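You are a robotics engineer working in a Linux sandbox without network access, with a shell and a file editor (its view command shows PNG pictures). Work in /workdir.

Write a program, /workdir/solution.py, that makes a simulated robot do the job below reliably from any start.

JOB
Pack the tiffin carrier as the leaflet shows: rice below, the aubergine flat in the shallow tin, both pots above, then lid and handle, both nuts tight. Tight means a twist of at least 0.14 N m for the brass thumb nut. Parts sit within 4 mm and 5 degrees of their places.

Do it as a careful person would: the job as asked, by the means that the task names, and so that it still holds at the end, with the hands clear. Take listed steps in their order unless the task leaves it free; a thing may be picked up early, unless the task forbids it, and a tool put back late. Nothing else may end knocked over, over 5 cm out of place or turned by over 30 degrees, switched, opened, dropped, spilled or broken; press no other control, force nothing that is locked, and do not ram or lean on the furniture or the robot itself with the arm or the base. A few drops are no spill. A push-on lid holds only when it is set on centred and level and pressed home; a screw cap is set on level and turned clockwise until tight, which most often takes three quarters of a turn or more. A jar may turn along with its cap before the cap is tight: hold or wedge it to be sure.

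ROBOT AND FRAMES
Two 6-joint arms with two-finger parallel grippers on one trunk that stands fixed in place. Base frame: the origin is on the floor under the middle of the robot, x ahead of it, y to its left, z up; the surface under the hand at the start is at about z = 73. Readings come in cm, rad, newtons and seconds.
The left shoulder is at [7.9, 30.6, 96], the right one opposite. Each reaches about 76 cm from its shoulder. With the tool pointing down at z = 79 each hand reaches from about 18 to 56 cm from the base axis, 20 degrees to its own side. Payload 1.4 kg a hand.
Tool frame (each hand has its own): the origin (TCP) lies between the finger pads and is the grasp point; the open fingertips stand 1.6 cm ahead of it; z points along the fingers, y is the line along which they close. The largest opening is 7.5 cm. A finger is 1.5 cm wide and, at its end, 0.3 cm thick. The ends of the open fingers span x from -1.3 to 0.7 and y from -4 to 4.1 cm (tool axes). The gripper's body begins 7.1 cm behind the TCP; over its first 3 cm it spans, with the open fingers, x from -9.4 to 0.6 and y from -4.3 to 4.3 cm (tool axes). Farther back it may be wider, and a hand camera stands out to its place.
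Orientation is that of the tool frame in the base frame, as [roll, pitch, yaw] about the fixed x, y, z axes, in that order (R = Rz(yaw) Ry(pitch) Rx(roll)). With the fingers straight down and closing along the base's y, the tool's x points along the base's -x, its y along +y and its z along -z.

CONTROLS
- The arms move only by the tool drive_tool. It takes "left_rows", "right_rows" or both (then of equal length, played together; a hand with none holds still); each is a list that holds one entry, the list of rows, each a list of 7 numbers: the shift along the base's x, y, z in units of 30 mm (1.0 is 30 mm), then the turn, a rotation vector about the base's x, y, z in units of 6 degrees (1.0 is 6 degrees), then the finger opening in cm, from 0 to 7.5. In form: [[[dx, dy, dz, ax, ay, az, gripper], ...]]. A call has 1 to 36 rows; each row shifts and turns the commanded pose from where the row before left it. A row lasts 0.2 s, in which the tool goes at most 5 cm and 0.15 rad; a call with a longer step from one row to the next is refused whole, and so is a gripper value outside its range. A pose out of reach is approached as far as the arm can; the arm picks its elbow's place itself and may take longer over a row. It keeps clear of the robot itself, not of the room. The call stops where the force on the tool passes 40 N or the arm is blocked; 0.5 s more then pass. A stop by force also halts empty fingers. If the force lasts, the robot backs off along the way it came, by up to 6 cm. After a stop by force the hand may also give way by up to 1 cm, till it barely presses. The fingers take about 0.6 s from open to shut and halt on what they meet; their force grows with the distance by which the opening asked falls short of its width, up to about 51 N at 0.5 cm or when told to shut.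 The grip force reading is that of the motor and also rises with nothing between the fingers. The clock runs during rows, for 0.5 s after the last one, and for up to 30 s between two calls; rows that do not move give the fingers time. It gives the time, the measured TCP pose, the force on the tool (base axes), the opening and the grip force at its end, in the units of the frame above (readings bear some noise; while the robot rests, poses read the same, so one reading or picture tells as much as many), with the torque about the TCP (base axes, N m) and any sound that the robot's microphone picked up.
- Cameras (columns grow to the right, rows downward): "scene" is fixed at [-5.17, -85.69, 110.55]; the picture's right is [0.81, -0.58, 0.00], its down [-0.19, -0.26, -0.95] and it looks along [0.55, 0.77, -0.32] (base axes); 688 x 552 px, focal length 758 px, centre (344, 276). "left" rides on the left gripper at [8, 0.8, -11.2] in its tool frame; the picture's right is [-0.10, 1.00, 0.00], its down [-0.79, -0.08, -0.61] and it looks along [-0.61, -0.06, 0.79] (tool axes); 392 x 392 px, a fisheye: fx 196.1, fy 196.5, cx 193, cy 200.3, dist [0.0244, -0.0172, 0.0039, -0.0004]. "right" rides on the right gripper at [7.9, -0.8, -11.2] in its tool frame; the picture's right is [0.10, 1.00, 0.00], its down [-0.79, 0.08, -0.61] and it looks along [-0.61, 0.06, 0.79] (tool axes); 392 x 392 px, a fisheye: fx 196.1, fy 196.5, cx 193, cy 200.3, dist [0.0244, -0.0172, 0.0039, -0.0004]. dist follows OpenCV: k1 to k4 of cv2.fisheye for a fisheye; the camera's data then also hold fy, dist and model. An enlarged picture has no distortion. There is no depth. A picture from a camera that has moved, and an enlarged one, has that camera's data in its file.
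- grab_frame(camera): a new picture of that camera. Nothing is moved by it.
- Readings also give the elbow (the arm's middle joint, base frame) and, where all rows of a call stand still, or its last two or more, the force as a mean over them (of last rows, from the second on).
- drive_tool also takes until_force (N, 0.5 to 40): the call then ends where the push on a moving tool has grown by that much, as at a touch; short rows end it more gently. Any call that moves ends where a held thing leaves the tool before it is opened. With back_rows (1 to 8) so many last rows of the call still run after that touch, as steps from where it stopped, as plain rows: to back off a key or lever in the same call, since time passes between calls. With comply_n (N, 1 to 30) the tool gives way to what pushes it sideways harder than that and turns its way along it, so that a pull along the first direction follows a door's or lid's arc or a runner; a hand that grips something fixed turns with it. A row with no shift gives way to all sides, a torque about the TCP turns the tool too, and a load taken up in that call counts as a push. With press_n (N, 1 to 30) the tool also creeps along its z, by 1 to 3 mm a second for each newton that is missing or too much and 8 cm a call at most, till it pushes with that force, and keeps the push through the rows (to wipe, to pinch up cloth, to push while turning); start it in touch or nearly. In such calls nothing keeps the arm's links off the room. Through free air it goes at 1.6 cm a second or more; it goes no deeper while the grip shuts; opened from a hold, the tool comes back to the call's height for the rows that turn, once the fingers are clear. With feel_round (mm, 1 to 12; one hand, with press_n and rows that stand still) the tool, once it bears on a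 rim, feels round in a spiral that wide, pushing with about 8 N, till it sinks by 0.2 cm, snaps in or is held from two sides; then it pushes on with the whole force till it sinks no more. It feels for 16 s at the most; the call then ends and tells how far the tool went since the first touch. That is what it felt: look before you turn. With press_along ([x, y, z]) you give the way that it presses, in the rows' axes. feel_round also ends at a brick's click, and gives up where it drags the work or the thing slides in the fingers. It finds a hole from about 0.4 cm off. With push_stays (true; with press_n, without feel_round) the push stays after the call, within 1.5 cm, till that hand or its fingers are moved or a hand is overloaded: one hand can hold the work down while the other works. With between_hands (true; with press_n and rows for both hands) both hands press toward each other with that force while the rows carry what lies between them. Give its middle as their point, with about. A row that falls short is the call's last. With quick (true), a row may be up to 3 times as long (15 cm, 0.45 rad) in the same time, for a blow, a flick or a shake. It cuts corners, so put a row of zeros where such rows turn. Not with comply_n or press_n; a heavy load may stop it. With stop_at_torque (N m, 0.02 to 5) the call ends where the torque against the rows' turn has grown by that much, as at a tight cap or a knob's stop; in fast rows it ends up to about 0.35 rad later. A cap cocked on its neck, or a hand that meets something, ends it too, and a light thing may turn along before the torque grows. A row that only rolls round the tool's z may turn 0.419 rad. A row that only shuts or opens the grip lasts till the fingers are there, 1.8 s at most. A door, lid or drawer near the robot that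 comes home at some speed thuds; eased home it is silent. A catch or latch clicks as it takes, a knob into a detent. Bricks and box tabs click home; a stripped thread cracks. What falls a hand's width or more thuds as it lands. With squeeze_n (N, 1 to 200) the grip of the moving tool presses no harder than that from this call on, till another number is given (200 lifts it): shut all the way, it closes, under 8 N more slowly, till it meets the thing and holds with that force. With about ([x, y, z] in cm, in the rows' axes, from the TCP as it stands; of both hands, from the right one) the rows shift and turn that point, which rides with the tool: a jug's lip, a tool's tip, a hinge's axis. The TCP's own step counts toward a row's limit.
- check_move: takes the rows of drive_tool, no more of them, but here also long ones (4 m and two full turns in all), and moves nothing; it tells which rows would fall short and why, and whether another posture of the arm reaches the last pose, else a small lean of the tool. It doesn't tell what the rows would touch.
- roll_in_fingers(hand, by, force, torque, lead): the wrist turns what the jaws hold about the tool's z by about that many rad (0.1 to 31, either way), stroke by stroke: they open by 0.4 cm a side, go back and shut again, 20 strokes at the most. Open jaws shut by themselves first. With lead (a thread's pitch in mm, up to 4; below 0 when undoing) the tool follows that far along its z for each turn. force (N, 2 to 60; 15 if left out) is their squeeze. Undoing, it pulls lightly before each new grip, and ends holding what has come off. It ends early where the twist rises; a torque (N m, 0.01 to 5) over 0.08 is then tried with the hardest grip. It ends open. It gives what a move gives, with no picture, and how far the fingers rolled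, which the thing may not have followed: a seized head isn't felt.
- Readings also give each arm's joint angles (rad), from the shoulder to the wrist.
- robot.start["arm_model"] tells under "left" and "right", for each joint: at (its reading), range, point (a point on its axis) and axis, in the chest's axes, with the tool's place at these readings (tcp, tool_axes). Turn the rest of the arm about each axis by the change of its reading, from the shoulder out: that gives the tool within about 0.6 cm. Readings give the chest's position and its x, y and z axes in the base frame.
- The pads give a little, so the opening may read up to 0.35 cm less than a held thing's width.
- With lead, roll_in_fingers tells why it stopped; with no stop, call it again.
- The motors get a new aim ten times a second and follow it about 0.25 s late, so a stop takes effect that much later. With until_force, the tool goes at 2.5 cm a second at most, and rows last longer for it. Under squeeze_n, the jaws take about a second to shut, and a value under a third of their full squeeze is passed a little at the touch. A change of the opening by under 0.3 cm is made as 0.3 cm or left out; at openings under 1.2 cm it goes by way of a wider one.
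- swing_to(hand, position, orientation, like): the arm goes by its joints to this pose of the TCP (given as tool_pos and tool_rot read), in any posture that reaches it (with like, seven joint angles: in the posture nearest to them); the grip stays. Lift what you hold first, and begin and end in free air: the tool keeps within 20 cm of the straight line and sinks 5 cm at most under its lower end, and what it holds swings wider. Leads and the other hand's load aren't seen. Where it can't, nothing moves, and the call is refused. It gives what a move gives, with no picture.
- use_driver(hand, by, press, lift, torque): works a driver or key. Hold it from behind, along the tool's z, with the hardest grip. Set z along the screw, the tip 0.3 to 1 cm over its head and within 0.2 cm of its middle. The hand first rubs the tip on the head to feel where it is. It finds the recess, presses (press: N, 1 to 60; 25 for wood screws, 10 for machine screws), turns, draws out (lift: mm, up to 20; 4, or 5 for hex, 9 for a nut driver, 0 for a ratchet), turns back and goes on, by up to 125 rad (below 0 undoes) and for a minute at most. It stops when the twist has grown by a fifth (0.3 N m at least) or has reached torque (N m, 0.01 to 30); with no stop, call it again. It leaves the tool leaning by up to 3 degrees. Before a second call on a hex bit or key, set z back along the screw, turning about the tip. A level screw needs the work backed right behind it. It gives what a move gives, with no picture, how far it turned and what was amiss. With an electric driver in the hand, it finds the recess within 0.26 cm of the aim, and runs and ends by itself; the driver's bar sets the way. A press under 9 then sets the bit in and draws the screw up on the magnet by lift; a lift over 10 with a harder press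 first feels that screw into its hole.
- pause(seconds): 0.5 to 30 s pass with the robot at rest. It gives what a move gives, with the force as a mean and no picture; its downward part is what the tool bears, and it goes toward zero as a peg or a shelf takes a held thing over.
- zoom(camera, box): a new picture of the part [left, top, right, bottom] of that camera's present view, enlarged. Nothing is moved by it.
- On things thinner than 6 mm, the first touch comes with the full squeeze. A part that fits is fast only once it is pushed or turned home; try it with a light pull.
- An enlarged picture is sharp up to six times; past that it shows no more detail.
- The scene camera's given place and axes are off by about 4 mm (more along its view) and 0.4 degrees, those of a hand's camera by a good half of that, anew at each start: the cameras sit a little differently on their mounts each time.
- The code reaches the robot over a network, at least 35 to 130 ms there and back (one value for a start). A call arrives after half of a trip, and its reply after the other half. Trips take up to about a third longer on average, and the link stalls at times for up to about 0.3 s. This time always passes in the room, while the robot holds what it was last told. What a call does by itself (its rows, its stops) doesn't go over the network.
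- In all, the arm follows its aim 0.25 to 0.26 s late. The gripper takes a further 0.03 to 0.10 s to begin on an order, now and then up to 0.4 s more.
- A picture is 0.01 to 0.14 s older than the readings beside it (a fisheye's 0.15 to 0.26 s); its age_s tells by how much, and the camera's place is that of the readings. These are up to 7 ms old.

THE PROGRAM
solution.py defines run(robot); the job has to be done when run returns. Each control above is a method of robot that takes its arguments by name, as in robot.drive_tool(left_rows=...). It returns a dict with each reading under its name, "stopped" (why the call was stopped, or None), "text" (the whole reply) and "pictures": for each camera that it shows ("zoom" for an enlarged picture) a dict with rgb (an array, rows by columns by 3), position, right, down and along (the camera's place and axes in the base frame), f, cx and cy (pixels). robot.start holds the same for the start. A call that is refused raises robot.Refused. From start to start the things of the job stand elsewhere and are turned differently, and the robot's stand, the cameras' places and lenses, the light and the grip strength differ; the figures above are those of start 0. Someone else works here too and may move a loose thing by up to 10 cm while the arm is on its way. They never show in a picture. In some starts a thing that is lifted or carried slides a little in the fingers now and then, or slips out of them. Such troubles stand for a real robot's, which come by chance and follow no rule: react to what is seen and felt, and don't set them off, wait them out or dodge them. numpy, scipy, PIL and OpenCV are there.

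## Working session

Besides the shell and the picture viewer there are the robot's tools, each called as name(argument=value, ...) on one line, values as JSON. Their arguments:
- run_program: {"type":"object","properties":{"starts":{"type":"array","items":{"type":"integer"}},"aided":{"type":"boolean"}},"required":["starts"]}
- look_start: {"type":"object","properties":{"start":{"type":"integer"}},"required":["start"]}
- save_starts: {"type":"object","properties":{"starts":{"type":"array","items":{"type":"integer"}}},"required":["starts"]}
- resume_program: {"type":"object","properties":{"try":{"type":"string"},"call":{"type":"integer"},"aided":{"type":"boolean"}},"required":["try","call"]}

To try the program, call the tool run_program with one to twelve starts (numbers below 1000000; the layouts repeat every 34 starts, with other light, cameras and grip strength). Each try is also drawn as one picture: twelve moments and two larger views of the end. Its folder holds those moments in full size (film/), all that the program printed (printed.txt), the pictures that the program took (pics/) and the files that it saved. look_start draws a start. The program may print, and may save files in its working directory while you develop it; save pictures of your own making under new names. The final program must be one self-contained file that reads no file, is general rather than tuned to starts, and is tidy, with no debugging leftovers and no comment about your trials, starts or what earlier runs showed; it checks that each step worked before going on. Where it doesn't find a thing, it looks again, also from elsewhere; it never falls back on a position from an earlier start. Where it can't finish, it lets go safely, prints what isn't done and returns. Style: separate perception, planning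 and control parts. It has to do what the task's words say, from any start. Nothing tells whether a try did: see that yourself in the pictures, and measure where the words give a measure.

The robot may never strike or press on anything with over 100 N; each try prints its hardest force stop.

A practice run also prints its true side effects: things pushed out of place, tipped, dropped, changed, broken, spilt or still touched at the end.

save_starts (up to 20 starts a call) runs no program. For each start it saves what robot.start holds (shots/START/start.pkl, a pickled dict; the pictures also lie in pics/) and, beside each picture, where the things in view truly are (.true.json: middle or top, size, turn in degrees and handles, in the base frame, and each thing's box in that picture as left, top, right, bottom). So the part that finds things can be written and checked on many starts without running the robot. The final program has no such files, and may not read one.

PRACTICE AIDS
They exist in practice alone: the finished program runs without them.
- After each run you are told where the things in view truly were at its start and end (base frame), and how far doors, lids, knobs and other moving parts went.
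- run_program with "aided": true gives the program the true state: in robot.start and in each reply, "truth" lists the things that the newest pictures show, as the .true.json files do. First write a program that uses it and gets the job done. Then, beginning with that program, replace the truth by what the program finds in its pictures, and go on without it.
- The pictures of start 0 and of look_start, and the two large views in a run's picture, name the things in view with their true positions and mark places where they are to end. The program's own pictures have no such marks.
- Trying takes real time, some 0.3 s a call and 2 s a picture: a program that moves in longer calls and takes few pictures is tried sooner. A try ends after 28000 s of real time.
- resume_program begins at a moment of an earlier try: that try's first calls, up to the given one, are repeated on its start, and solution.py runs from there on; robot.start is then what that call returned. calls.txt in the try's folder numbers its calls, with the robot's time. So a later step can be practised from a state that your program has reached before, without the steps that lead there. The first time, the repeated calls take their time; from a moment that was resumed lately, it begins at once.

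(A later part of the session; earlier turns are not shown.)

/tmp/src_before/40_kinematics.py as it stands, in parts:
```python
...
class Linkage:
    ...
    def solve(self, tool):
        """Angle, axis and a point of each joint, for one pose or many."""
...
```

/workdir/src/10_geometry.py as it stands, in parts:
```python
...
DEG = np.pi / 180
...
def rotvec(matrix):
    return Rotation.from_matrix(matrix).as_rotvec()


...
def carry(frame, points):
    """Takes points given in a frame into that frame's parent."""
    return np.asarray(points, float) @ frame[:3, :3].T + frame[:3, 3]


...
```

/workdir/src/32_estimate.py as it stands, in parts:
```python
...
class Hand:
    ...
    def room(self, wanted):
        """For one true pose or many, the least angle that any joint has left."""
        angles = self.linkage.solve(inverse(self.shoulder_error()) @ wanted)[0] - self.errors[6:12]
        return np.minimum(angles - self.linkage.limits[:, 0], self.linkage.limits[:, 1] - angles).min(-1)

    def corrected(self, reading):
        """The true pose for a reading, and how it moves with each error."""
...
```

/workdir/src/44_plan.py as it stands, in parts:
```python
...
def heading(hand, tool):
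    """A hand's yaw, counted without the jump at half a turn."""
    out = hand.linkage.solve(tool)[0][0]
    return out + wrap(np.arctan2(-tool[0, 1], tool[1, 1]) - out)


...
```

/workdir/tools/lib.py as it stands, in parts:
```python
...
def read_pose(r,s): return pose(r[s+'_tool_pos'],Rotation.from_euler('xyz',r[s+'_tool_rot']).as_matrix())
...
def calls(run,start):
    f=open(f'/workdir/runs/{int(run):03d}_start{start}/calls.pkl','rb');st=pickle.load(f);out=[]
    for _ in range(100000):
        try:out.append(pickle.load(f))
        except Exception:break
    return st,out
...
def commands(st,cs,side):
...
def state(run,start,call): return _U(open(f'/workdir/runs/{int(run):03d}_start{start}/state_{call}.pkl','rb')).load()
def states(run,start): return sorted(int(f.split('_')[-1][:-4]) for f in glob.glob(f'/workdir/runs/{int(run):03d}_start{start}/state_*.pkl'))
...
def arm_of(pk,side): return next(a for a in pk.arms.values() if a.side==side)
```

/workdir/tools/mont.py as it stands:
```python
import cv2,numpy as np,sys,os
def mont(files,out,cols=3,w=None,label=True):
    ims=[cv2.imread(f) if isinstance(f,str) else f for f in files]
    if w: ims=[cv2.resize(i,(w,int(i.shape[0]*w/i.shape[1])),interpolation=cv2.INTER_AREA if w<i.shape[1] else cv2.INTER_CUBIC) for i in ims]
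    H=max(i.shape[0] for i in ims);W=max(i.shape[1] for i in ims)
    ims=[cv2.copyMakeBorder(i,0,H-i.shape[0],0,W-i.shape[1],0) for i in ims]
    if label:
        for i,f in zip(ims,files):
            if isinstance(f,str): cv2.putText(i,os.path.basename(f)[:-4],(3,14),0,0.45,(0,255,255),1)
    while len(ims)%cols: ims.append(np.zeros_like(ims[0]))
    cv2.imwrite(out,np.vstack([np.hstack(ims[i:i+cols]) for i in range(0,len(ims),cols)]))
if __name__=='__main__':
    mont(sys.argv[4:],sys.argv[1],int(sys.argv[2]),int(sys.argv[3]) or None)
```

```bash
cd /workdir && cat src/42_grips.py src/44_plan.py
```

```text
# =============================================================================
# Planning: grips, and the room that a hand needs
# =============================================================================

OPEN = 7.5
ROOMY = 2.0  # more clearance than this is of no further use
LEANS = (0, 11, -11, 22, -22, 33, -30, 44)
FALLEN_LEANS = (60, -46, 90, -90, 150, -136, 180)  # for a nut that lies on its side or its head


class Grips:
    """The ways to hold a shape, as tool poses in its frame.

    `poses[turn, kind]` runs over the turns that leave the shape looking the
    same. Each of `spots` is (pose, cost) of the top of what the fingers pinch;
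    they go `depth` below it. They open to between `narrow` and `wide`.
    """

    def __init__(self, shape, width, squeeze, depth, spots, offset=0.2, slack=1.4, leans=LEANS):
        self.width, self.squeeze, self.depth = width, squeeze, depth
        self.narrow, self.wide = width + slack, min(width + 2.0, OPEN)
        tip, *corners, _ = FINGER[0]
        kinds, costs = [], []
        for (spot, cost), lean in itertools.product(spots, np.radians(leans)):
            tool = hand_pose((0, 0, 0), 0, lean) @ pose((offset, 0, depth / 2 - tip))
            lowest = carry(tool, [(x, 0, tip) for x in corners])[:, 2].min()
            kinds.append(spot @ raised(tool, -depth - min(lowest, -0.2)))
            costs.append(cost + 3 * lean ** 2)
        turns = np.linspace(0, 2 * np.pi, shape.symmetry or 24, endpoint=False)
        self.poses = np.array([turned(yaw) for yaw in turns])[:, None] @ np.array(kinds)
        self.costs = np.array(costs)


def on_top(height):
    return [(pose(EZ * height), 0.0)]


def wall_grips(tin, depth):
    wall = pose((0, (TIN_RADIUS + TIN_BORE) / 2, tin.height))
    return Grips(tin, 0.25, 200, depth,
                 [(turned(aside) @ wall @ turned(flip), 1.5 * abs(aside))
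                  for aside in np.radians([0, 12, -12, 26, -26, 45, -45, 62, -62]) for flip in (0, np.pi)], 0.4)


GRIPS = {
    FRAME: Grips(FRAME, 0.6, 200, 4.0, [(at_rod(1, ROD_HEIGHT) @ turned(yaw), 5 * np.cos(yaw) ** 2)
                                        for yaw in np.arange(0, 2 * np.pi, 15 * DEG)], 0.6),
    RICE_TIN: wall_grips(RICE_TIN, 1.4),
    SHALLOW_TIN: wall_grips(SHALLOW_TIN, 2.0),
    DEEP_TIN: wall_grips(DEEP_TIN, 2.2),
    ROUND: Grips(ROUND, 4.75, 3.5, 1.35, on_top(1.7), slack=0.7),
    DAL_POT: Grips(DAL_POT, 5.6, 15, 1.9, on_top(3.37), slack=0.7),
    CHUTNEY_POT: Grips(CHUTNEY_POT, 5.6, 15, 1.9, on_top(3.37), slack=0.7),
    LID: Grips(LID, 2.6, 25, 1.3, on_top(2.43)),
    BAR: Grips(BAR, 1.5, 30, 2.0, [(pose(EZ * 4.25, rot(EX * roll)) @ pose(EZ * 0.75), 4 * abs(roll))
                                   for roll in np.radians([0, 15, -15, 30, -30])]),
    NUT: Grips(NUT, 2.5, 20, 1.15, on_top(1.6), 0.1, leans=LEANS + FALLEN_LEANS),
}


@cache
def hand_balls(opening):
    """Centres in the tool's frame and radii of balls that fill the gripper.

    They grow with the distance from the fingertips, as the doubt about them does.
    """
    sections = np.array(FINGER[::-1]).T
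    balls = []
    for z in (1.42, 1.0, 0.55, 0.1, -0.4, -0.9, -1.5, -2.2, -3.0, -3.9, -4.8, -5.8):
        back, front, thick = (np.interp(z, sections[0], values) for values in sections[1:])
        balls += [(x, end * (opening + thick) / 2, z, thick / 2) for end in ENDS
                  for x in np.linspace(back + thick / 2, front - thick / 2, 3 if z > -1 else 5)]
    balls += [(x, y, -7.7, 1.1) for x in np.linspace(-8.3, -0.5, 5) for y in np.linspace(-3.4, 3.4, 4)]
    balls += [(-4.4, 0, z, 3.2) for z in (-11, -14, -17, -20)]
    balls += [(x, 0, -12.8, 0.7) for x in (0.5, 2.5, 4.5, 6.5)] + [(8.8, 0, -12.5, 2.3)]
    balls = np.array(balls)
    return balls[:, :3], balls[:, 3] + 0.03 * np.linalg.norm(balls[:, [0, 2]] - (0, 1.5), axis=1)


def arm_balls(hand, tools, opening):
    """Centres and radii of balls that fill a hand and its wrist at some tool poses."""
    centres, radii = hand_balls(round(opening, 1))
    _, axes, points = hand.linkage.solve(tools)
    wrist = np.stack([points[..., 4, :] - 4.5 * axes[..., 4, :], points[..., 3, :]], -2)
    centres = centres @ np.swapaxes(tools[..., :3, :3], -1, -2) + tools[..., None, :3, 3]
    return np.concatenate([centres, wrist], -2), np.r_[radii, 4.2, 4.5]


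def clearance(centres, radii, shape, place):
    """How far each set of balls stays from a shape at some place."""
    points = carry(inverse(place), centres)
    radii = np.broadcast_to(radii, points.shape[:-1])
    gaps = np.full(radii.shape, ROOMY)
    near = ((np.hypot(points[..., 0], points[..., 1]) < shape.radius + radii + ROOMY)
            & (points[..., 2] < shape.height + radii + ROOMY))
    if near.any():
        gaps[near] = np.minimum(shape.distance(points[near]) - radii[near], ROOMY)
    return gaps.min(-1)


def tightness(room, least, scale):
    """A cost that grows as some room runs out."""
    return np.where(room > least, scale / np.maximum(room, least), np.inf)


def reach_costs(hand, tools):
    return tightness(hand.room(tools), 0.05, 0.15)


def clearance_costs(hand, tools, rise, opening, obstacles):
    column = raised(tools[..., None, :, :], np.linspace(0, rise, 1 + int(rise / 4)))
    balls = arm_balls(hand, column, opening)
    return sum(tightness(clearance(*balls, *obstacle).min(-1), 0.06, 0.35) - 0.35 / ROOMY
               for obstacle in obstacles)


def descent_costs(hand, tools, rise, opening, obstacles):
    """The cost of coming straight down by `rise` to each of some tool poses."""
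    costs = np.maximum(reach_costs(hand, tools), reach_costs(hand, raised(tools, rise)))
    within = np.isfinite(costs)
    costs[within] += clearance_costs(hand, tools[within], rise, opening, obstacles)
    return costs


# =============================================================================
# Planning: who takes a thing how, where it goes, and by which way
# =============================================================================

APPROACH = 4.5  # height from which a hand comes down on a loose thing
OVER_RODS = ROD_HEIGHT + 1.2
DETOUR = 4.0  # cost of setting a thing down on the way
STROKE = 7  # steps of 15 degrees through which a hand turns a nut
ON_BOARD = ((*-BOARD_HALF, BOARD_HEIGHT), BOARD_HALF)  # corners in the board's frame
BESIDE_BOARD = ((-18, -54, 0), (18, -39.5))

Move = namedtuple('Move', 'cost hand grip goal')
NO_MOVE = Move(np.inf, None, None, None)


def cheapest(moves):
    return min(moves, key=lambda move: move.cost, default=NO_MOVE)


def with_stroke(costs):
    """For each upright grip on a nut, the worst cost on a clockwise stroke from there."""
    worst = np.max([np.roll(costs, step, -2) for step in range(STROKE + 1)], axis=0)
    worst[..., 1:] = np.inf
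    return worst


def heading(hand, tool):
    """A hand's yaw, counted without the jump at half a turn."""
    out = hand.linkage.solve(tool)[0][0]
    return out + wrap(np.arctan2(-tool[0, 1], tool[1, 1]) - out)


def leg(hand, start, end):
    """Poses along a straight line."""
    swing = heading(hand, end) - heading(hand, start)
    unswung = pose(end[:3, 3], rot(-EZ * swing) @ end[:3, :3])
    distance, angle = gap(start, unswung)
    path = []
    for share in np.linspace(0, 1, 2 + int(max(distance / 1.5, (abs(swing) + angle) / 0.12))):
        step = between(start, unswung, share)
        path.append(pose(step[:3, 3], rot(EZ * swing * share) @ step[:3, :3]))


def drawn_in(hand, tool):
    """A pose, brought toward the shoulder if that puts it in easy reach."""
    inward = unit((hand.linkage.base - tool[:3, 3]) * (1, 1, 0))
    options = np.array([pose(inward * way) @ tool for way in (0, 2, 4, -3, 7, -6, 10, 14, 18)])
    return options[np.minimum(hand.room(options), 0.1).argmax()]


def elbow_room(shape, spots, others):
    """Seen from above, how far a shape at each of some spots is from some other placed shapes."""
    def cells(points):
        return np.round((points[..., :2] + (0, 90)) / CELL).astype(np.int32).clip(0, 599)

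    free = np.ones((600, 600), np.uint8)
    for other, place in others:
        cv2.fillConvexPoly(free, cv2.convexHull(cells(carry(place, other.skin()))), 0)
    room = CELL * cv2.distanceTransform(free, cv2.DIST_L2, 5).clip(max=99)
    points = np.vstack([np.unique((shape.skin() * (2, 2, 0)).round(), axis=0) / 2, shape.face, shape.middle])
    under = cells(np.swapaxes(spots @ np.c_[points, np.ones(len(points))].T, 1, 2))
    return room[under[..., 1], under[..., 0]].min(1)


class Planner:
    """Weighs reach and clearance on what the estimate holds; it moves nothing."""

    def __init__(self, estimate, carrier):
        self.estimate, self.carrier = estimate, carrier
        self.rests = {hand: hand_pose((27, 30 * SIDES[hand.side], 100)) for hand in estimate.hands}

    def obstacles(self, hand=None, without=()):
        """What a hand has to keep clear of while the other one rests."""
        found = [(body.shape, body.pose) for body in self.estimate.things
                 if body not in without and body.parent not in self.rests]
        found += [(hand_shape(OPEN), rest) for other, rest in self.rests.items() if hand not in (other, None)]
        if self.estimate.board.known:
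            found.append((FURNITURE, self.estimate.board.pose))
        return found + [(STAND, np.eye(4))]

    def pick_costs(self, hand, body, place=None, without=()):
        """The cost of each grip on a thing where it is, or would be."""
        place, grips = body.pose if place is None else place, GRIPS[body.kind]
        tools = place @ grips.poses
        cameras = (raised(tools, APPROACH) @ hand.mount)[..., :3, 3]
        blind = STAND.hides(place[:3, 3], cameras.reshape(-1, 3), 1.0).reshape(tools.shape[:2])
        obstacles = self.obstacles(hand, [body, *without]) + [(body.shape, place)]
        return descent_costs(hand, tools, APPROACH, grips.narrow, obstacles) + grips.costs + 2 * blind

    def packing(self, hand, body, goal, place=None):
        """A hand's best way to take a thing straight to its place in the carrier."""
        grips = GRIPS[body.kind]
        costs = descent_costs(hand, self.carrier.pose @ goal @ grips.poses, OVER_RODS - goal[2, 3],
                              grips.narrow, self.obstacles(hand, [body]))
        return self.paired(hand, grips, self.pick_costs(hand, body, place), costs, goal)

    def reseating(self, hand, body, goal):
        """A hand's best way to put right, without turning it, a thing that sits badly in the carrier."""
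        grips, yaw = GRIPS[body.kind], yaw_of(levelled(inverse(self.carrier.pose) @ body.pose))
        goal = goal @ turned(np.pi * round(yaw / np.pi) if body.shape.symmetry else yaw)
        costs = grips.costs + sum(
            descent_costs(hand, place @ grips.poses, OVER_RODS - goal[2, 3], grips.narrow, self.obstacles(hand, [body]))
            for place in (body.pose, self.carrier.pose @ goal))
        return Move(costs.min(), hand, grips.poses.reshape(-1, 4, 4)[costs.argmin()], goal)

    def stroke(self, hand, nut):
        """A hand's best stroke on a nut; the move's grip is where it begins, its goal the angle."""
        grips = GRIPS[NUT].poses[:, 0]
        costs = descent_costs(hand, nut.pose @ grips, 2.5, GRIPS[NUT].wide, self.obstacles(hand, [nut]))
        worst = np.maximum.accumulate([np.roll(costs, step) for step in range(14)])[1:]
        angles = np.arange(1, 14) * 15 * DEG
        total = worst + 12 / angles[:, None]
        length, first = np.unravel_index(total.argmin(), total.shape)
        return Move(total.min(), hand, grips[first], angles[length])

    def opening(self, hand, body, tool):
        """The opening that leaves the fingers as clear of a thing as of what stands round it."""
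        grips, obstacles = GRIPS[body.kind], self.obstacles(hand, [body])

        def gaps(opening):
            centres, radii = arm_balls(hand, raised(tool, (0, 1.5, 3)), opening)
            return np.min([clearance(centres[..., None, :], radii[:, None], *other) for other in obstacles], axis=0)

        shut = gaps(grips.width) - 0.1
        return next((opening for opening in np.arange(grips.wide, grips.narrow, -0.1)
                     if (gaps(opening) > shut.clip(max=0.4 * (opening - grips.width))).all()), grips.narrow)

    def roomiest(self, shape, goal):
        """The place near the leaflet's where a thing keeps best clear of a tin's wall and of what it holds."""
        if shape not in (ROUND, DAL_POT, CHUTNEY_POT):
            return goal
        shifts = strip(*[np.linspace(-0.6, 0.6, 31)] * 2, 0)
        room = self.carrier.shape.distance(carry(goal, ring(shape.radius, 1.0, 48)) + shifts[:, None]).min(1)
        enough = TIN_BORE - shape.radius - apart(goal, np.eye(4))
        return pose(shifts[(room.clip(max=enough) - 0.05 * np.linalg.norm(shifts, axis=1)).argmax()]) @ goal

    @staticmethod
    def paired(hand, grips, taking, leaving, goal):
        """The grip that suits both ends; the thing may arrive turned by its symmetry."""
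        total = taking.min(0) + leaving.min(0)
        kind = total.argmin()
        first, last = (grips.poses[costs[:, kind].argmin(), kind] for costs in (taking, leaving))
        return Move(total[kind], hand, first, goal @ last @ inverse(first))

    def spots(self, shape, step, areas):
        """Poses in which a shape stands wholly on one of some level areas."""
        found = []
        for (low, high), turn in itertools.product(areas, range(6 if shape.symmetry else 1)):
            half = carry(turned(turn * np.pi / 6), shape.face).max(0) + 1.0
            xs, ys = (np.arange(low[k] + half[k], high[k] - half[k], step) for k in (0, 1))
            found += [upright(x, y, low[2], turn * np.pi / 6) for x in xs for y in ys]
        return self.estimate.board.pose @ np.array(found)

    def setting_down(self, hand, body, spots, taking):
        grips, obstacles = GRIPS[body.kind], self.obstacles(hand, [body])
        return [self.paired(hand, grips, taking,
                            descent_costs(hand, spot @ grips.poses, APPROACH, grips.narrow, obstacles), spot)
                for spot in spots]

    def parking_spots(self, body, kept_free=None):
        """Some free spots on the board, in easy reach first."""
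        spots = self.spots(body.shape, 1.5, [ON_BOARD, BESIDE_BOARD])
        low = [(other.shape, other.pose) for other in self.estimate.things if other not in (body, self.estimate.board)]
        tall = [(FRAME, self.carrier.pose if kept_free is None else kept_free)] if body is not self.carrier else []
        room = np.minimum(elbow_room(body.shape, spots, low), elbow_room(body.shape, spots, tall) - 1.5)
        far = np.sort([apart(spots, pose(hand.linkage.base)) for hand in self.estimate.hands], axis=0)
        costs = (tightness(room, 0.8, 4.0) + (far[0] - 38).clip(0) / 3 + (far[1] - 40).clip(0, 15) / 4
                 + (24 + body.shape.radius - spots[:, 0, 3]).clip(0) / 3)
        chosen = []
        for _ in range(14 if body.shape.symmetry else 7):
            if np.isfinite(costs.min()):
                chosen.append(spots[costs.argmin()])
                costs[(apart(spots, chosen[-1]) < 7) & (abs(spots[:, :3, 0] @ chosen[-1][:3, 0]) > 0.8)] = np.inf
        return chosen

    def parking(self, body, goal, kept_free=None):
        """The best way to set a thing down where it can be packed from; the cost is that of both moves."""
        spots, moves = self.parking_spots(body, kept_free), []
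        for hand in self.estimate.hands:
            taking = self.pick_costs(hand, body)
            if np.isfinite(taking.min()):
                moves += self.setting_down(hand, body, spots, taking)
        best = NO_MOVE
        for move in sorted(moves, key=lambda move: move.cost):
            if move.cost + 1.5 < best.cost:
                onward = min(self.packing(hand, body, goal, move.goal).cost if kept_free is None
                             else self.pick_costs(hand, body, move.goal).min() for hand in self.estimate.hands)
                best = cheapest([best, move._replace(cost=move.cost + onward)])
        return best

    def righting(self, nut):
        """The best way to tip a fallen nut by most of a quarter turn, or else to where there is room for that."""
        spots = [spot @ turned(yaw) for spot in self.parking_spots(nut) for yaw in np.arange(12) * np.pi / 6]
        for turn in (73 * DEG, 0):
            tipped = pose(rotation=rot(EY * max(tilt_of(nut.pose) - turn, 0)))
            tipped = raised(tipped, -carry(tipped, NUT.skin())[:, 2].min())
            best = cheapest(move for hand in self.estimate.hands
                            for move in self.setting_down(hand, nut, spots @ tipped, self.pick_costs(hand, nut)))
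            if np.isfinite(best.cost):
                break
        return best

    def refuge(self, hand, body):
        """Where a hand can set down what it holds, as it holds it."""
        turns = np.array([turned(yaw) for yaw in np.arange(12) * np.pi / 6])
        spots = (np.array(self.parking_spots(body))[:, None] @ turns).reshape(-1, 4, 4)
        costs = descent_costs(hand, spots @ inverse(body.local), APPROACH, GRIPS[body.kind].narrow, self.obstacles(hand))
        return spots[costs.argmin()]

    def site_costs(self, sites, body, goal, stack):
        """For each site of the frame: the cost of packing a part, and how much the frame is in its way."""
        grips, frame, rise = GRIPS[body.kind], self.carrier.pose, OVER_RODS - goal[2, 3]
        packing, taken = np.full(len(sites), 50.0), []
        for hand in self.estimate.hands:
            taking = self.pick_costs(hand, body, without=[self.carrier])
            leaving = clearance_costs(hand, frame @ goal @ grips.poses, 0, grips.narrow, [(stack, frame)])
            usable = leaving + grips.costs < 4
            leaving = np.where(usable, leaving, np.inf) + np.zeros((len(sites), 1, 1))
            leaving[:, usable] += [reach_costs(hand, raised(site @ goal, rise) @ grips.poses[usable]) for site in sites]
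            leaving = (with_stroke(leaving) if body.shape is NUT else leaving).min(1)
            packing = np.minimum(packing, (leaving + np.minimum(taking.min(0), grips.costs + DETOUR + 1)).min(1))
            taken += [(cost, hand, grip) for cost, grip in zip(taking.ravel(), grips.poses.reshape(-1, 4, 4))]
        taken.sort(key=lambda option: option[0])
        hindrance = np.full(len(sites), np.inf if np.isfinite(taken[0][0]) else 0)
        for cost, hand, grip in taken[:12]:
            centres, radii = arm_balls(hand, body.pose @ grip, grips.narrow)
            centres = (centres - sites[:, None, :3, 3]) @ sites[:, :3, :3]
            if np.isfinite(cost):
                hindrance = np.minimum(hindrance, cost - taken[0][0] - 0.5
                                       + tightness(clearance(centres, radii + 0.7, PACKED, np.eye(4)), 0.1, 1.0))
        return packing, hindrance + tightness(elbow_room(FRAME, sites, [(body.shape, body.pose)]), 1.4, 2.0)

    def site(self, parts):
        """Where and which way round the frame is best packed, and what is in the way there."""
        spots = self.spots(FRAME, 2.5, [ON_BOARD])
        spots = spots[(spots[:, 0, 3] > 30) & (spots[:, 0, 3] < 45) & (abs(spots[:, 1, 3]) < 15)]
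        sites = np.array([spot @ turned(yaw) for spot in (self.carrier.pose, *spots) for yaw in (0, np.pi)])
        stack, in_way = self.carrier.shape, {}
        costs = (np.arange(len(sites)) > 1) * (DETOUR if stack is FRAME else 6 * DETOUR)
        for body, goal in parts:
            packing, hindrance = self.site_costs(sites, body, goal, stack)
            costs += packing + hindrance.clip(max=DETOUR + 1)
            in_way[body] = hindrance > DETOUR + 1
            stack = stack.joined(body.shape, goal)
        choice = costs.argmin()
        return sites[choice], [body for body in in_way if in_way[body][choice] and choice > 1]

    def route(self, hand, end):
        """The shortest clear way to a pose: up, across and down."""
        start, load, obstacles = hand.pose, self.estimate.load(hand), self.obstacles(hand)
        skin = carry(load.local, load.shape.skin()) if load else np.zeros((0, 3))

        def gaps(path):
            centres, radii = arm_balls(hand, path, hand.opening)
            centres = np.hstack([centres, skin @ np.swapaxes(path[:, :3, :3], 1, 2) + path[:, None, :3, 3]])
            return np.array([clearance(centres, np.pad(radii, (0, len(skin))), *other) for other in obstacles])

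        at_ends = gaps(np.array([start, end])).T[..., None].clip(max=0.5) - 0.2
        least_room = min(0.03, hand.room(start) - 0.02, hand.room(end) - 0.02)

        def risk(path):
            # Near its ends, a way need not be much clearer than they are.
            wanted = np.minimum(*(clear + 0.3 * apart(path, place) + 2 * abs(path - place)[:, :3, :3].max((1, 2))
                                  for clear, place in zip(at_ends, (start, end)))).clip(max=1.6)
            return 60 * (wanted - gaps(path)).max().clip(0) + 2000 * (least_room - hand.room(path)).max().clip(0)

        def length(path):
            return np.linalg.norm(np.diff(path[:, :3, 3], axis=0), axis=1).sum()

        def climbs(place):
            legs = [leg(hand, place, drawn_in(hand, raised(place, rise)) if rise else place)
                    for rise in (0, 2.5, 5, 8, 12, 16, 21) if place[2, 3] + rise < 104 or not rise]
            return [(length(path) + risk(path), path) for path in legs]

        options = []
        for (up_cost, up), (down_cost, down) in itertools.product(climbs(start), climbs(end)):
            across = leg(hand, up[-1], down[-1])
            side = unit(np.cross(EZ, (down[-1] - up[-1])[:3, 3]))
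            inward = unit((hand.linkage.base - across[len(across) // 2, :3, 3]) * (1, 1, 0))
            for bend in (0 * side, 7 * side, -7 * side, 6 * inward, 13 * inward, -6 * inward):
                bent = across.copy()
                bent[:, :3, 3] += np.outer(np.sin(np.linspace(0, np.pi, len(bent))), bend)
                options.append((up_cost + down_cost + length(bent), up, bent, down[::-1]))
        best_cost, best = np.inf, None
        for cost, up, across, down in sorted(options, key=lambda option: option[0]):
            if cost < best_cost and (total := cost + risk(across)) < best_cost:
                best_cost, best = total, np.vstack([up, across, down])
        return best if best_cost < length(best) + 80 else None

    def lookouts(self, hand, target):
        """Poses high over the table from which a hand's camera sees a point, the best first."""
        tools = np.array([hand_pose((x, y * SIDES[hand.side], 99.5), yaw * DEG, lean * DEG)
                          for x in range(22, 53, 6) for y in range(4, 50, 6)
                          for yaw in range(-90, 91, 30) for lean in (-15, 0, 15, 32)])
        cameras = tools @ hand.mount
        seen = (np.linalg.inv(tools) @ np.r_[target, 1])[:, :3]
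        sight = seen - hand.mount[:3, 3]
        costs = (tightness(hand.room(tools), 0.12, 0.1) + ((np.linalg.norm(sight, axis=1) - 34) / 8) ** 2
                 + 8 * (1 - unit(sight) @ unit(EZ - 0.25 * EX))
                 + 5 * hand_shape(OPEN).hides(hand.mount[:3, 3], seen, 1.5)
                 + 5 * STAND.hides(target, cameras[:, :3, 3], 1.5))
        order = np.argsort(costs)[:150]
        tools, costs = tools[order], costs[order]
        costs += 10 * clearance_costs(hand, tools, 0, OPEN, self.obstacles(hand))
        found = []
        for _ in range(3):
            if np.isfinite(costs.min()):
                found.append(tools[costs.argmin()])
                costs[apart(tools @ hand.mount, found[-1] @ hand.mount) < 14] = np.inf
        return found

    def watch(self, site):
        """Lets each resting hand look at the tops of the rods from the side."""
        for hand in self.rests:
            spots = np.array([(x, y * SIDES[hand.side], 99.5) for x in range(26, 56, 3) for y in range(16, 46, 3)])
            tools = np.array([hand_pose(spot, np.arctan2(*(site[:3, 3] - spot)[1::-1]), lean * DEG)
                              for spot in spots for lean in (35, 45, 55)])
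            sight = unit((np.linalg.inv(tools) @ site @ (0, 0, ROD_HEIGHT + 2, 1))[:, :3] - hand.mount[:3, 3])
            costs = (tightness(hand.room(tools), 0.12, 0.1) + ((apart(tools, site) - 30) / 3) ** 2
                     + 10 * (-0.4 - sight[:, 0]).clip(0))
            self.rests[hand] = tools[costs.argmin()]
```

```bash
cd /workdir/tools && cat > _a.py <<'E'
from lib import *
st,cs=calls(14,26)
pk=state(14,26,58);h=arm_of(pk,'right').hand
for i,T,R,rows,r in commands(st,cs,'right'):
    if 62<i<100 or 176<i<198:
        tp=h.corrected(R)[0]
        print(i,len(rows),'op%.1f'%rows[-1,6],'true',tp[:3,3],'hd%.0f'%(heading(h,tp)/DEG),'cmd-read',(T-R)[:3,3],(rotvec(T[:3,:3]@R[:3,:3].T)/DEG).round(1),'F',r['right_contact_force'],'t%.1f'%r['t'], (r['stopped'] or '')[:20])
print(cs[194][2]['text'][:900])
print(cs[72][2]['text'][:300])
E
python3 _a.py
```

```text
63 5 op4.5 true [27.83 -2.46 94.61] hd165 cmd-read [ 0.23  0.07 -0.1 ] [-0.1 -0.3  0.4] F [-1.0, 0.1, 0.7] t510.1 
64 3 op4.5 true [27.89 -2.53 92.52] hd165 cmd-read [ 0.17  0.02 -0.08] [-0.2 -0.3  0.4] F [-0.2, -0.8, 1.1] t511.3 
65 2 op0.0 true [27.99 -2.49 92.44] hd165 cmd-read [ 0.08 -0.02  0.01] [ 0.3 -0.3  0.2] F [-2.4, -2.5, -0.8] t513.9 
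66 14 op0.0 true [27.75 -2.64 92.39] hd16 cmd-read [-0.14 -0.14  0.09] [-0.8  0.1 -1. ] F [-0.9, -1.3, -0.1] t517.7 
67 2 op4.5 true [27.65 -2.72 92.44] hd15 cmd-read [-0.04 -0.05  0.05] [-0.6 -0.1 -0.5] F [-0.1, -0.4, 0.3] t518.8 
68 14 op4.5 true [27.64 -2.62 92.2 ] hd163 cmd-read [0.18 0.1  0.28] [ 0.4 -0.7  0.6] F [0.7, 3.0, 0.0] t522.2 
70 6 op4.5 true [27.68 -2.54 92.51] hd166 cmd-read [ 0.19 -0.    0.23] [ 0.4 -0.7  0.6] F [2.0, 3.1, 0.4] t524.3 
71 3 op4.5 true [27.67 -2.69 92.53] hd166 cmd-read [ 0.18 -0.04  0.19] [ 0.3 -0.6  0.4] F [0.8, 2.8, 0.5] t525.4 
72 2 op0.0 true [27.74 -2.52 92.53] hd167 cmd-read [ 0.12 -0.21  0.18] [-0.2 -0.5 -0. ] F [1.6, 3.1, 0.4] t527.8 
73 14 op0.0 true [28.   -2.59 92.53] hd18 cmd-read [-0.38 -0.58  0.2 ] [-1.5  0.5 -1.1] F [3.5, 4.1, 1.0] t531.6 
74 2 op4.5 true [27.98 -2.6  92.39] hd18 cmd-read [-0.36 -0.57  0.34] [-1.5  0.5 -1.1] F [-0.9, -0.8, -1.1] t533.1 
75 14 op4.5 true [26.92 -3.1  92.5 ] hd165 cmd-read [-0.14 -0.08  0.17] [0.1 0.6 0.7] F [1.7, 3.4, -0.1] t536.5 
77 5 op4.5 true [27.56 -2.7  92.55] hd166 cmd-read [-0.04  0.06  0.04] [0.2 0.5 0.3] F [-1.0, -3.0, -0.5] t538.4 
78 2 op0.0 true [27.62 -2.53 92.58] hd167 cmd-read [-0.1  -0.11 -0.  ] [-0.3  0.5  0.1] F [0.5, 3.3, 2.4] t540.9 
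79 14 op0.0 true [27.91 -2.48 92.55] hd18 cmd-read [-0.55 -0.43  0.03] [-1.3  1.2 -1.1] F [4.3, 2.9, 4.5] t545.5 
80 2 op4.5 true [28.07 -2.41 92.58] hd18 cmd-read [-0.71 -0.51 -0.01] [-1.5  1.5 -1.1] F [-2.1, -4.0, -0.8] t547.1 
81 14 op4.5 true [26.42 -3.01 92.37] hd165 cmd-read [-0.13 -0.12  0.13] [0.1 0.4 0.4] F [1.5, 3.2, 0.7] t550.5 
83 3 op4.5 true [27.56 -2.63 92.47] hd165 cmd-read [ 0.01 -0.02  0.05] [-0.1  0.4  0.3] F [-1.7, -3.3, -1.2] t551.8 
84 2 op0.0 true [27.6  -2.48 92.43] hd166 cmd-read [-0.03 -0.18  0.08] [-0.3  0.5 -0. ] F [-2.1, -2.9, -0.9] t554.1 
85 14 op0.0 true [27.95 -2.54 92.45] hd16 cmd-read [-0.39 -0.43  0.06] [-1.3  0.8 -0.9] F [3.2, 2.5, 4.9] t557.5 
86 2 op4.5 true [27.98 -2.56 92.34] hd16 cmd-read [-0.42 -0.41  0.17] [-1.2  0.8 -0.9] F [-0.5, -1.2, -1.8] t559.1 
87 14 op4.5 true [26.81 -2.9  92.38] hd164 cmd-read [-0.05 -0.04  0.08] [0.3 0.3 0.4] F [1.7, 3.7, 0.5] t562.4 
89 5 op4.5 true [27.66 -2.83 92.42] hd166 cmd-read [0.01 0.21 0.  ] [0.4 0.2 0.4] F [0.2, 1.8, 0.5] t564.1 
90 3 op4.5 true [27.63 -2.73 92.35] hd166 cmd-read [ 0.06  0.25 -0.01] [0.4 0.2 0.3] F [-1.9, -1.9, -0.8] t565.3 
91 2 op0.0 true [27.74 -2.47 92.38] hd166 cmd-read [-0.04 -0.01 -0.04] [0.2 0.2 0.1] F [-0.5, 1.3, 2.5] t567.6 
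92 14 op0.0 true [27.85 -2.61 92.32] hd17 cmd-read [-0.35 -0.32  0.01] [-1.1  0.8 -0.7] F [0.7, 1.3, 4.0] t572.7 
93 2 op4.5 true [27.86 -2.64 92.25] hd17 cmd-read [-0.36 -0.29  0.08] [-1.1  0.9 -0.7] F [-1.9, -0.9, -1.1] t574.3 
94 14 op4.5 true [27.01 -2.97 92.09] hd165 cmd-read [-0.04  0.14  0.21] [0.6 0.1 0.5] F [1.8, 2.4, -0.2] t577.6 
96 5 op4.5 true [27.72 -2.53 92.43] hd165 cmd-read [-0.01  0.06  0.05] [0.  0.5 0.3] F [-1.8, -1.8, -1.1] t579.3 
97 3 op4.5 true [27.76 -2.65 92.34] hd165 cmd-read [-0.09  0.02  0.  ] [-0.1  0.5  0.3] F [-0.8, 0.5, 1.3] t580.5 
98 2 op0.0 true [27.73 -2.47 92.35] hd166 cmd-read [-0.06 -0.17 -0.01] [-0.3  0.6 -0. ] F [-1.8, -3.2, -0.2] t582.8 
99 14 op0.0 true [27.83 -2.67 92.33] hd16 cmd-read [-0.34 -0.43 -0.01] [-1.5  0.7 -0.9] F [1.2, 1.8, 1.4] t587.0 
177 14 op0.0 true [27.8  -2.47 92.15] hd116 cmd-read [0. 0. 0.] [0. 0. 0.] F [2.0, 3.0, 4.0] t746.2 stopped in row 5 (ri
178 2 op4.5 true [27.81 -2.42 92.13] hd118 cmd-read [-0.01 -0.05  0.02] [ 0.2  0.1 -1.5] F [1.6, 1.7, 0.9] t747.4 
180 7 op4.5 true [27.55 -2.64 91.98] hd167 cmd-read [0.04 0.24 0.16] [ 0.7  0.  -1.7] F [1.4, 3.3, 0.4] t749.5 
182 5 op4.5 true [27.64 -2.39 92.1 ] hd167 cmd-read [0.14 0.03 0.1 ] [ 0.6 -0.3 -2.7] F [2.2, 0.6, -0.1] t751.1 
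183 3 op4.5 true [27.74 -2.7  91.98] hd166 cmd-read [0.08 0.05 0.2 ] [ 0.6 -0.4 -2.7] F [1.1, 2.9, -0.2] t752.3 
184 2 op0.0 true [27.79 -2.56 91.98] hd166 cmd-read [ 0.04 -0.09  0.2 ] [ 0.2 -0.2 -2.7] F [-0.5, 1.9, -0.4] t753.4 
185 5 op0.0 true [27.78 -2.55 91.99] hd166 cmd-read [ 0.05 -0.11  0.18] [ 0.2 -0.1 -4.7] F [-0.5, 0.7, -1.0] t755.0 
186 5 op0.0 true [27.83 -2.58 91.99] hd163 cmd-read [ 0.   -0.09  0.17] [ 0.1 -0.2 -4.6] F [-1.4, -1.5, 0.0] t756.5 
187 5 op0.0 true [27.9  -2.48 92.01] hd159 cmd-read [-0.06 -0.21  0.17] [ 0.3 -0.3 -4.3] F [-0.2, 0.4, -0.7] t758.2 
189 5 op0.0 true [27.9  -2.48 91.98] hd157 cmd-read [-0.06 -0.22  0.19] [ 0.1 -0.2 -4.7] F [-1.3, -3.0, 0.8] t759.9 
190 2 op4.5 true [27.85 -2.63 92.06] hd155 cmd-read [-0.01 -0.07  0.11] [ 0.1  0.1 -2.7] F [-0.9, -1.6, -1.7] t761.0 
191 9 op4.5 true [27.89 -2.65 94.91] hd155 cmd-read [-0.05 -0.05  0.27] [ 0.4 -0.1 -2.6] F [-0.4, 0.0, -2.2] t763.4 
195 36 op4.5 true [ 19.74 -22.17  88.64] hd12 cmd-read [  5.39 -15.74  -6.93] [  -2.2   -6.4 -108.8] F [1.0, 1.1, 0.4] t769.2 
196 5 op4.5 true [ 20.59 -23.44  87.95] hd1 cmd-read [  5.31 -15.89  -6.94] [  -2.6   -6.  -108.8] F [-0.2, 0.4, 1.7] t770.8 
197 25 op4.5 true [ 26.01 -38.33  80.55] hd-105 cmd-read [  5.4  -16.01  -6.73] [  -3.9   -6.2 -108.6] F [-2.6, 0.5, 0.3] t776.3 
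t: 769.2
left_tool_pos: [26.16, 19.15, 99.62]
left_tool_rot: [3.105, 0.979, 1.745]
left_contact_force: [0.2, -0.5, 0.1]
left_wrist_torque: [0.0, 0.0, -0.01]
left_grip_width: 7.45
left_grip_force: 0.1
left_joint angles: [-0.01, -0.464, 0.0, 2.274, 1.033, 0.623, -1.234]
left_elbow: [-3.78, 29.9, 119.59]
right_tool_pos: [20.4, -21.6, 88.85]
right_tool_rot: [-3.128, 0.133, -2.908]
right_contact_force: [1.0, 1.1, 0.4]
right_wrist_torque: [0.02, 0.05, 0.03]
right_grip_width: 4.47
right_grip_force: 0.1
right_joint angles: [0.506, -0.311, 0.0, 2.44, 0.887, 1.62, 0.271]
right_elbow: [0.68, -32.91, 121.1]
right hand out of reach, approached as far as the arm can: row 22 (row 22: the arm would meet the robot's body; short by 1.0 cm and 0.087 rad)
right joints allow a turn about the tool's z of: [1.92, 0.0]
chest position: [0.0, 0.02, 96.0]
chest axes: [[1.0, 0.0, 0.0], [0.0, 1.0, 0.0], [0.0, 0.0, 1
t: 531.6
left_tool_pos: [26.17, 19.15, 99.62]
left_tool_rot: [3.105, 0.979, 1.745]
left_contact_force: [0.5, 0.7, 0.1]
left_mean force: [-0.02, 0.18, 0.1]
left_wrist_torque: [0.0, 0.02, 0.01]
left_grip_width: 7.45
left_grip_force: 0.1
left_joint angles: [-0.01, -0.464, 0.0, 2.274, 1.033, 0.623, -1.2
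```

```bash
cd /workdir/tools && cat > short.py <<'E'
# short.py RUN..: calls that fell short
from lib import *
import re
for run in sys.argv[1:]:
  for d in sorted(glob.glob(f'/workdir/runs/{int(run):03d}_start*')):
    s=d.split('start')[-1]
    if not os.path.exists(d+'/calls.pkl'):continue
    st,cs=calls(run,s)
    for i,(n,k,r) in enumerate(cs):
        for q in r.get('text','').split('\n'):
            if 'out of reach' in q or 'short by' in q:
                side=q.split()[0];R=read_pose(r,side)
                print(run,s,i+1,len(k[side+'_rows'][0]),side,R[:3,3],'cam',carry(R,(9,0,-12.5)),q[q.index('(row'):][:110])
    if 'K' in os.environ: print(cs[194][2].keys())
E
python3 short.py 8 9 10 11 12 13; K=1 python3 short.py 14
```

```text
9 20 103 2 right [38.03 -9.96 89.15] cam [ 26.72 -16.7   97.14] (row 1: the arm can't take that pose from this posture; short by 0.0 cm and 0.052 rad)
10 16 304 8 right [31.65 -3.05 96.13] cam [ 28.9    4.97 108.99] (row 1: joint 4 at its end (1 is at the shoulder); short by 0.3 cm and 0.017 rad)
10 16 305 8 right [31.6  -3.05 96.08] cam [ 28.87   4.98 108.94] (row 2: joint 4 at its end (1 is at the shoulder); short by 0.4 cm and 0.035 rad)
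10 16 311 7 right [31.6  -3.35 96.67] cam [ 28.73   4.64 109.52] (row 2: joint 4 at its end (1 is at the shoulder); short by 0.4 cm and 0.07 rad)
10 16 312 7 right [31.5  -3.47 96.51] cam [ 28.73   4.58 109.34] (row 2: joint 4 at its end (1 is at the shoulder); short by 0.4 cm and 0.07 rad)
10 16 313 7 right [31.47 -3.62 96.4 ] cam [ 28.77   4.47 109.22] (row 2: joint 4 at its end (1 is at the shoulder); short by 0.3 cm and 0.07 rad)
10 16 314 7 right [31.4  -3.71 96.24] cam [ 28.74   4.41 109.05] (row 2: joint 4 at its end (1 is at the shoulder); short by 0.3 cm and 0.07 rad)
10 16 315 7 right [31.39 -3.76 96.2 ] cam [ 28.77   4.31 109.06] (row 2: joint 4 at its end (1 is at the shoulder); short by 0.3 cm and 0.07 rad)
10 16 316 7 right [31.35 -3.78 96.18] cam [ 28.82   4.26 109.07] (row 2: joint 4 at its end (1 is at the shoulder); short by 0.3 cm and 0.07 rad)
10 16 321 18 right [29.5  -5.54 94.12] cam [ 27.95   3.12 106.77] (row 2: joint 4 at its end (1 is at the shoulder); short by 0.3 cm and 0.035 rad)
10 16 322 18 right [29.44 -5.5  94.02] cam [ 27.9    3.19 106.64] (row 2: joint 4 at its end (1 is at the shoulder); short by 0.4 cm and 0.035 rad)
10 16 323 18 right [29.37 -5.6  93.93] cam [ 27.88   3.14 106.53] (row 2: joint 4 at its end (1 is at the shoulder); short by 0.4 cm and 0.035 rad)
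10 16 324 18 right [29.22 -5.63 93.61] cam [ 27.85   3.21 106.15] (row 2: joint 4 at its end (1 is at the shoulder); short by 0.4 cm and 0.035 rad)
10 16 325 8 right [29.2  -5.68 93.58] cam [ 27.87   3.17 106.11] (row 1: joint 4 at its end (1 is at the shoulder); short by 0.4 cm and 0.035 rad)
10 16 326 8 right [29.2  -5.69 93.57] cam [ 27.87   3.16 106.1 ] (row 1: joint 4 at its end (1 is at the shoulder); short by 0.4 cm and 0.035 rad)
10 16 327 31 right [29.23 -5.58 93.26] cam [ 27.98   3.38 105.72] (row 4: joint 4 at its end (1 is at the shoulder); short by 0.3 cm and 0.017 rad)
10 16 329 6 right [29.33 -5.71 93.04] cam [ 28.27   3.48 105.35] (row 1: joint 4 at its end (1 is at the shoulder); short by 0.6 cm and 0.0 rad)
10 20 93 2 right [38.29 -9.91 89.2 ] cam [ 26.89 -16.53  97.17] (row 1: the arm can't take that pose from this posture; short by 0.0 cm and 0.052 rad)
10 20 591 6 right [34.46 -2.53 96.19] cam [ 31.93   5.11 109.32] (row 1: joint 4 at its end (1 is at the shoulder); short by 0.5 cm and 0.0 rad)
14 26 195 36 right [ 20.4  -21.6   88.85] cam [ 10.07 -23.88 100.04] (row 22: the arm would meet the robot's body; short by 1.0 cm and 0.087 rad)
dict_keys(['stopped', 'text', 't', 'left_tool_pos', 'left_tool_rot', 'left_contact_force', 'left_wrist_torque', 'left_grip_width', 'left_grip_force', 'left_joint angles', 'left_elbow', 'right_tool_pos', 'right_tool_rot', 'right_contact_force', 'right_wrist_torque', 'right_grip_width', 'right_grip_force', 'right_joint angles', 'right_elbow', 'right hand out of reach, approached as far as the arm can', "right joints allow a turn about the tool's z of", 'chest position', 'chest axes', 'truth', 'pictures'])
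```

View /workdir/runs/014_start26/film.png

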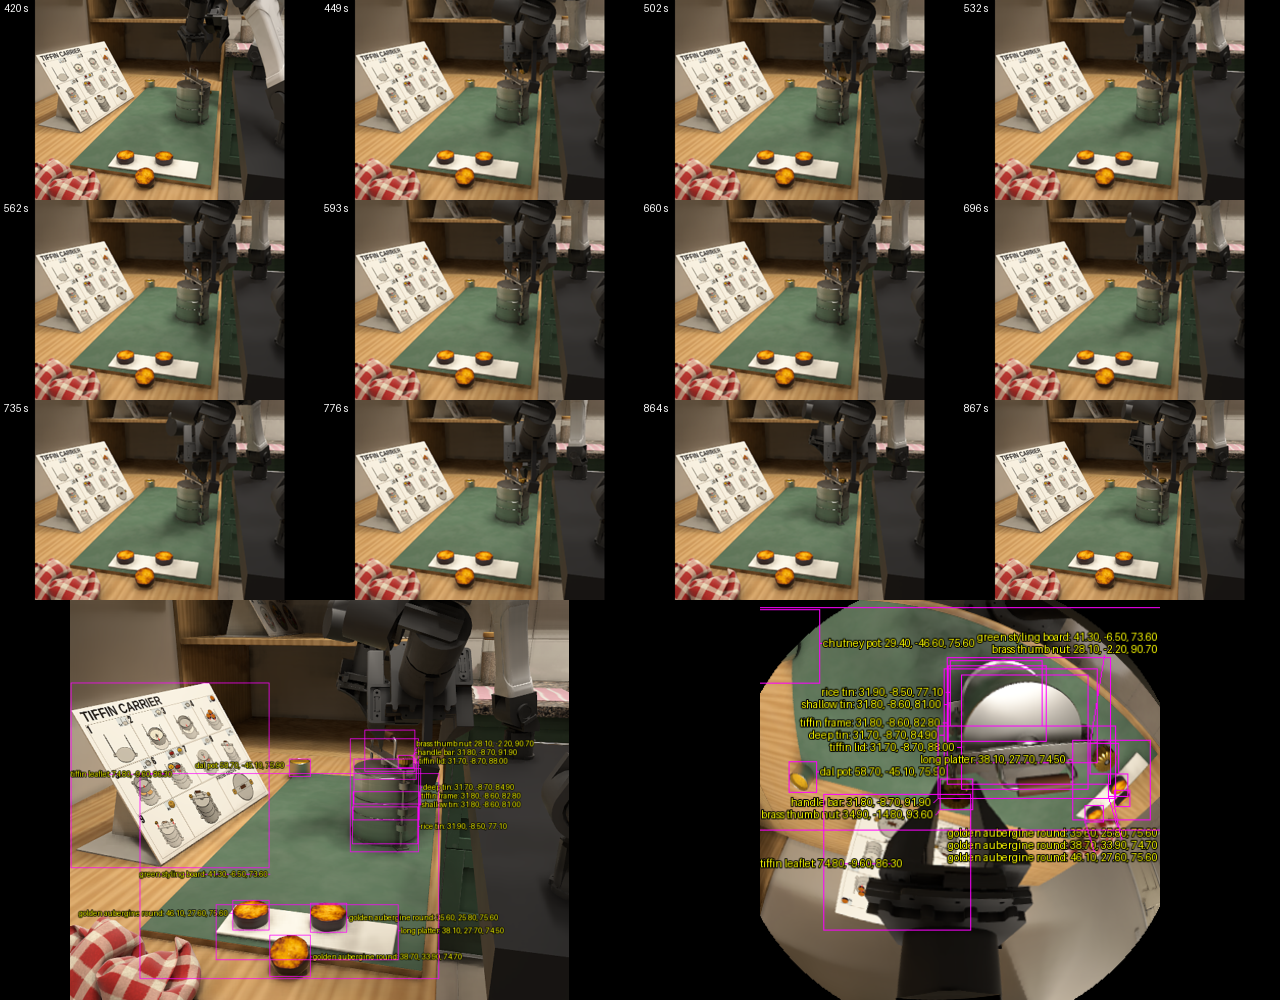

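```bash
cd /workdir/tools && W=150 ./lg 10 16 279 335 | cut -c1-420; cat > _a.py <<'E'
from lib import *
for s,cl in ((16,(303,304,305,311,321,329)),(20,(590,591,92,93))):
  st,cs=calls(10,s)
  pk=state(10,s,states(10,s)[-1]);h=arm_of(pk,'right').hand
  print(h.linkage.limits.T, np.array(st['arm_model']['right']['range']).T)
  C={i:(T,R,rows,r) for i,T,R,rows,r in commands(st,cs,'right')}
  for c in cl:
    if c not in C: continue
    T,R,rows,r=C[c]
    print(c,h.linkage.solve(R)[0],r['right_joint angles'],'room %.3f'%h.room(h.corrected(R)[0]),rows[:,:6].sum(0))
E
python3 _a.py
```

```text
[c279 p133] obs lid rel [-.11 .04 12.39] ax[. .2] y-45.2 TRUE [-.17 .1 12.45] t0 y46.0 F[31.5, -3.9, 82.8] 122.0 0
[c279 p133] DONE lid
[c279 p133] STEP pack ['bar']
[c279 p133] PICK handle right [31.7 -47.3 77.5] hd30 ln0 room0.97; went right [31.7 -47.3 82.] hd30 ln0 room0.83 off [.32 .01]; s(0.5) .23/0.6
[c283 p135] confirm bar [32. -47.2 75.5] t0 err[.2 . -.] T0; s(0.5) .99/0.7 .02/0.6
[c286 p137] confirm bar [31.8 -47.2 75.2] t2 err[. -. -.3] T0; s(0.15) .31/1.4 .18/0.7 .08/0.7; s(0.06) .13/0.7 .09/0.7 .05/0.8; grip right .0 -> 1.46 26.2
[c293 p137] INSERT handle right [31.2 -3.6 94.] hd-57 ln-1 room0.34; went right [31.2 -3.6 97.2] hd-57 ln-1 room0.21 off [.3 .02]
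[c297 p140] obs bar rel [.08 .03 19.19] ax[6.2 2.7] y0.5 TRUE [-.39 -.15 18.94] t2 y2.0 F[31.5, -3.9, 82.8] 122.0 0; s(0.3) .55/6.8 .11/1.2; s(0.15) .20/1.2 .14/0.6
[c302 p143] obs bar rel [-.06 -.19 17.58] ax[-7.7 14.9] y0.7 TRUE [-.16 -.67 17.93] t5 y1.0 F[31.5, -3.9, 82.8] 122.0 0; s(0.08) .20/17.0 .41/7.5 .40/7.5 .45/7.4 .18/7.9 .08/8.2
[c310 p146] obs bar rel [1.54 -2.34 17.87] ax[-1.3 16.6] y-2.2 TRUE [-.16 -1.04 17.93] t10 y1.0 F[31.5, -3.9, 82.8] 122.0 0; s(0.05) 2.81/17.1 2.59/16.9 2.40/16.4 2.23/16.1 2.10/15.9 2.05/15.7 2.02/15.5
[c320 p149] obs bar rel [-.56 -.1 15.44] ax[-4.4 22.3] y4.5 TRUE [-.28 .9 16.63] t34 y1.0 F[32.1, -3.9, 83.0] 126.0 2; s(0.1) .58/23.7 .65/23.0 .64/22.8 .75/22.5 .92/21.9 .98/21.7 .99/21.7
[c327 p149] release bar rel [-.53 .47 14.11] ax[-3.7 20.1] y4.2 
[c332 p152] obs bar rel [-.31 1.02 16.06] ax[.3 42.5] y1.0 TRUE [-.42 .82 16.44] t48 y0.0 F[32.0, -4.0, 82.8] 126.0 0
[c332 p152] SETBACK the handle does not sit right
[c332 p152] PICK handle left [28.3 -6.6 93.4] hd-51 ln16 room0.57; went right [26. -28. 99.5] hd78 ln35 room0.15 off [.56 .05]; went left [28.3 -6.6 97.9] hd-51 ln16 room0.41 off [.16 .02]; s(0.5) .16/1.1
[[-2.58 -1.54  0.35 -1.3  -1.54 -2.06]
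 [ 3.02  2.06  2.81  1.78  1.54  2.06]] [[-2.58 -1.54  0.    0.03 -1.54  0.03 -2.06]
 [ 3.02  2.06  0.    3.05  1.54  3.11  2.06]]
303 [ 0.66  0.52  1.02  1.76 -0.08  1.63] [0.658, 0.524, 0.0, 1.264, 1.52, 1.496, 1.634] room 0.016 [ 0.14  0.38 -0.06 -2.45  1.46  0.05]
304 [ 0.66  0.52  1.02  1.76 -0.07  1.63] [0.658, 0.524, 0.0, 1.264, 1.52, 1.496, 1.635] room 0.017 [ 0.15  0.14  0.18 -1.08  0.64 -0.01]
305 [ 0.66  0.52  1.02  1.76 -0.07  1.64] [0.66, 0.522, 0.0, 1.267, 1.52, 1.496, 1.635] room 0.017 [ 0.15  0.14  0.18 -1.08  0.65 -0.01]
311 [ 0.66  0.5   1.03  1.76 -0.07  1.64] [0.654, 0.503, 0.0, 1.271, 1.524, 1.499, 1.635] room 0.016 [-0.04 -0.6  -0.04 -1.75  2.23  0.44]
321 [ 0.63  0.54  1.12  1.8  -0.09  1.55] [0.634, 0.539, 0.0, 1.356, 1.557, 1.485, 1.553] room -0.016 [ 0.34  0.6   0.26 -2.6   2.97 -0.6 ]
329 [ 0.64  0.56  1.13  1.8  -0.08  1.59] [0.637, 0.564, 0.0, 1.367, 1.557, 1.496, 1.59] room -0.016 [ 0.01 -0.    1.07 -0.   -0.    0.  ]
[[-2.58 -1.54  0.35 -1.3  -1.54 -2.06]
 [ 3.02  2.06  2.81  1.78  1.54  2.06]] [[-2.58 -1.54  0.    0.03 -1.54  0.03 -2.06]
 [ 3.02  2.06  0.    3.05  1.54  3.11  2.06]]
590 [ 0.61  0.61  0.89  1.79 -0.1   1.62] [0.613, 0.609, 0.0, 1.127, 1.546, 1.468, 1.618] room -0.009 [0. 0. 0. 0. 0. 0.]
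591 [ 0.62  0.6   0.9   1.78 -0.1   1.62] [0.614, 0.606, 0.0, 1.136, 1.543, 1.471, 1.625] room -0.005 [ 0.01 -0.01  1.07  0.   -0.    0.  ]
92 [0.56 0.26 1.65 0.82 0.02 0.02] [0.565, 0.265, 0.0, 1.888, 0.585, 1.592, 0.023] room 0.948 [-0.    0.02 -0.35  0.   -0.    0.  ]
93 [0.57 0.26 1.65 0.83 0.03 0.02] [0.565, 0.264, 0.0, 1.888, 0.585, 1.597, 0.021] room 0.945 [0. 0. 0. 0. 0. 0.]
```

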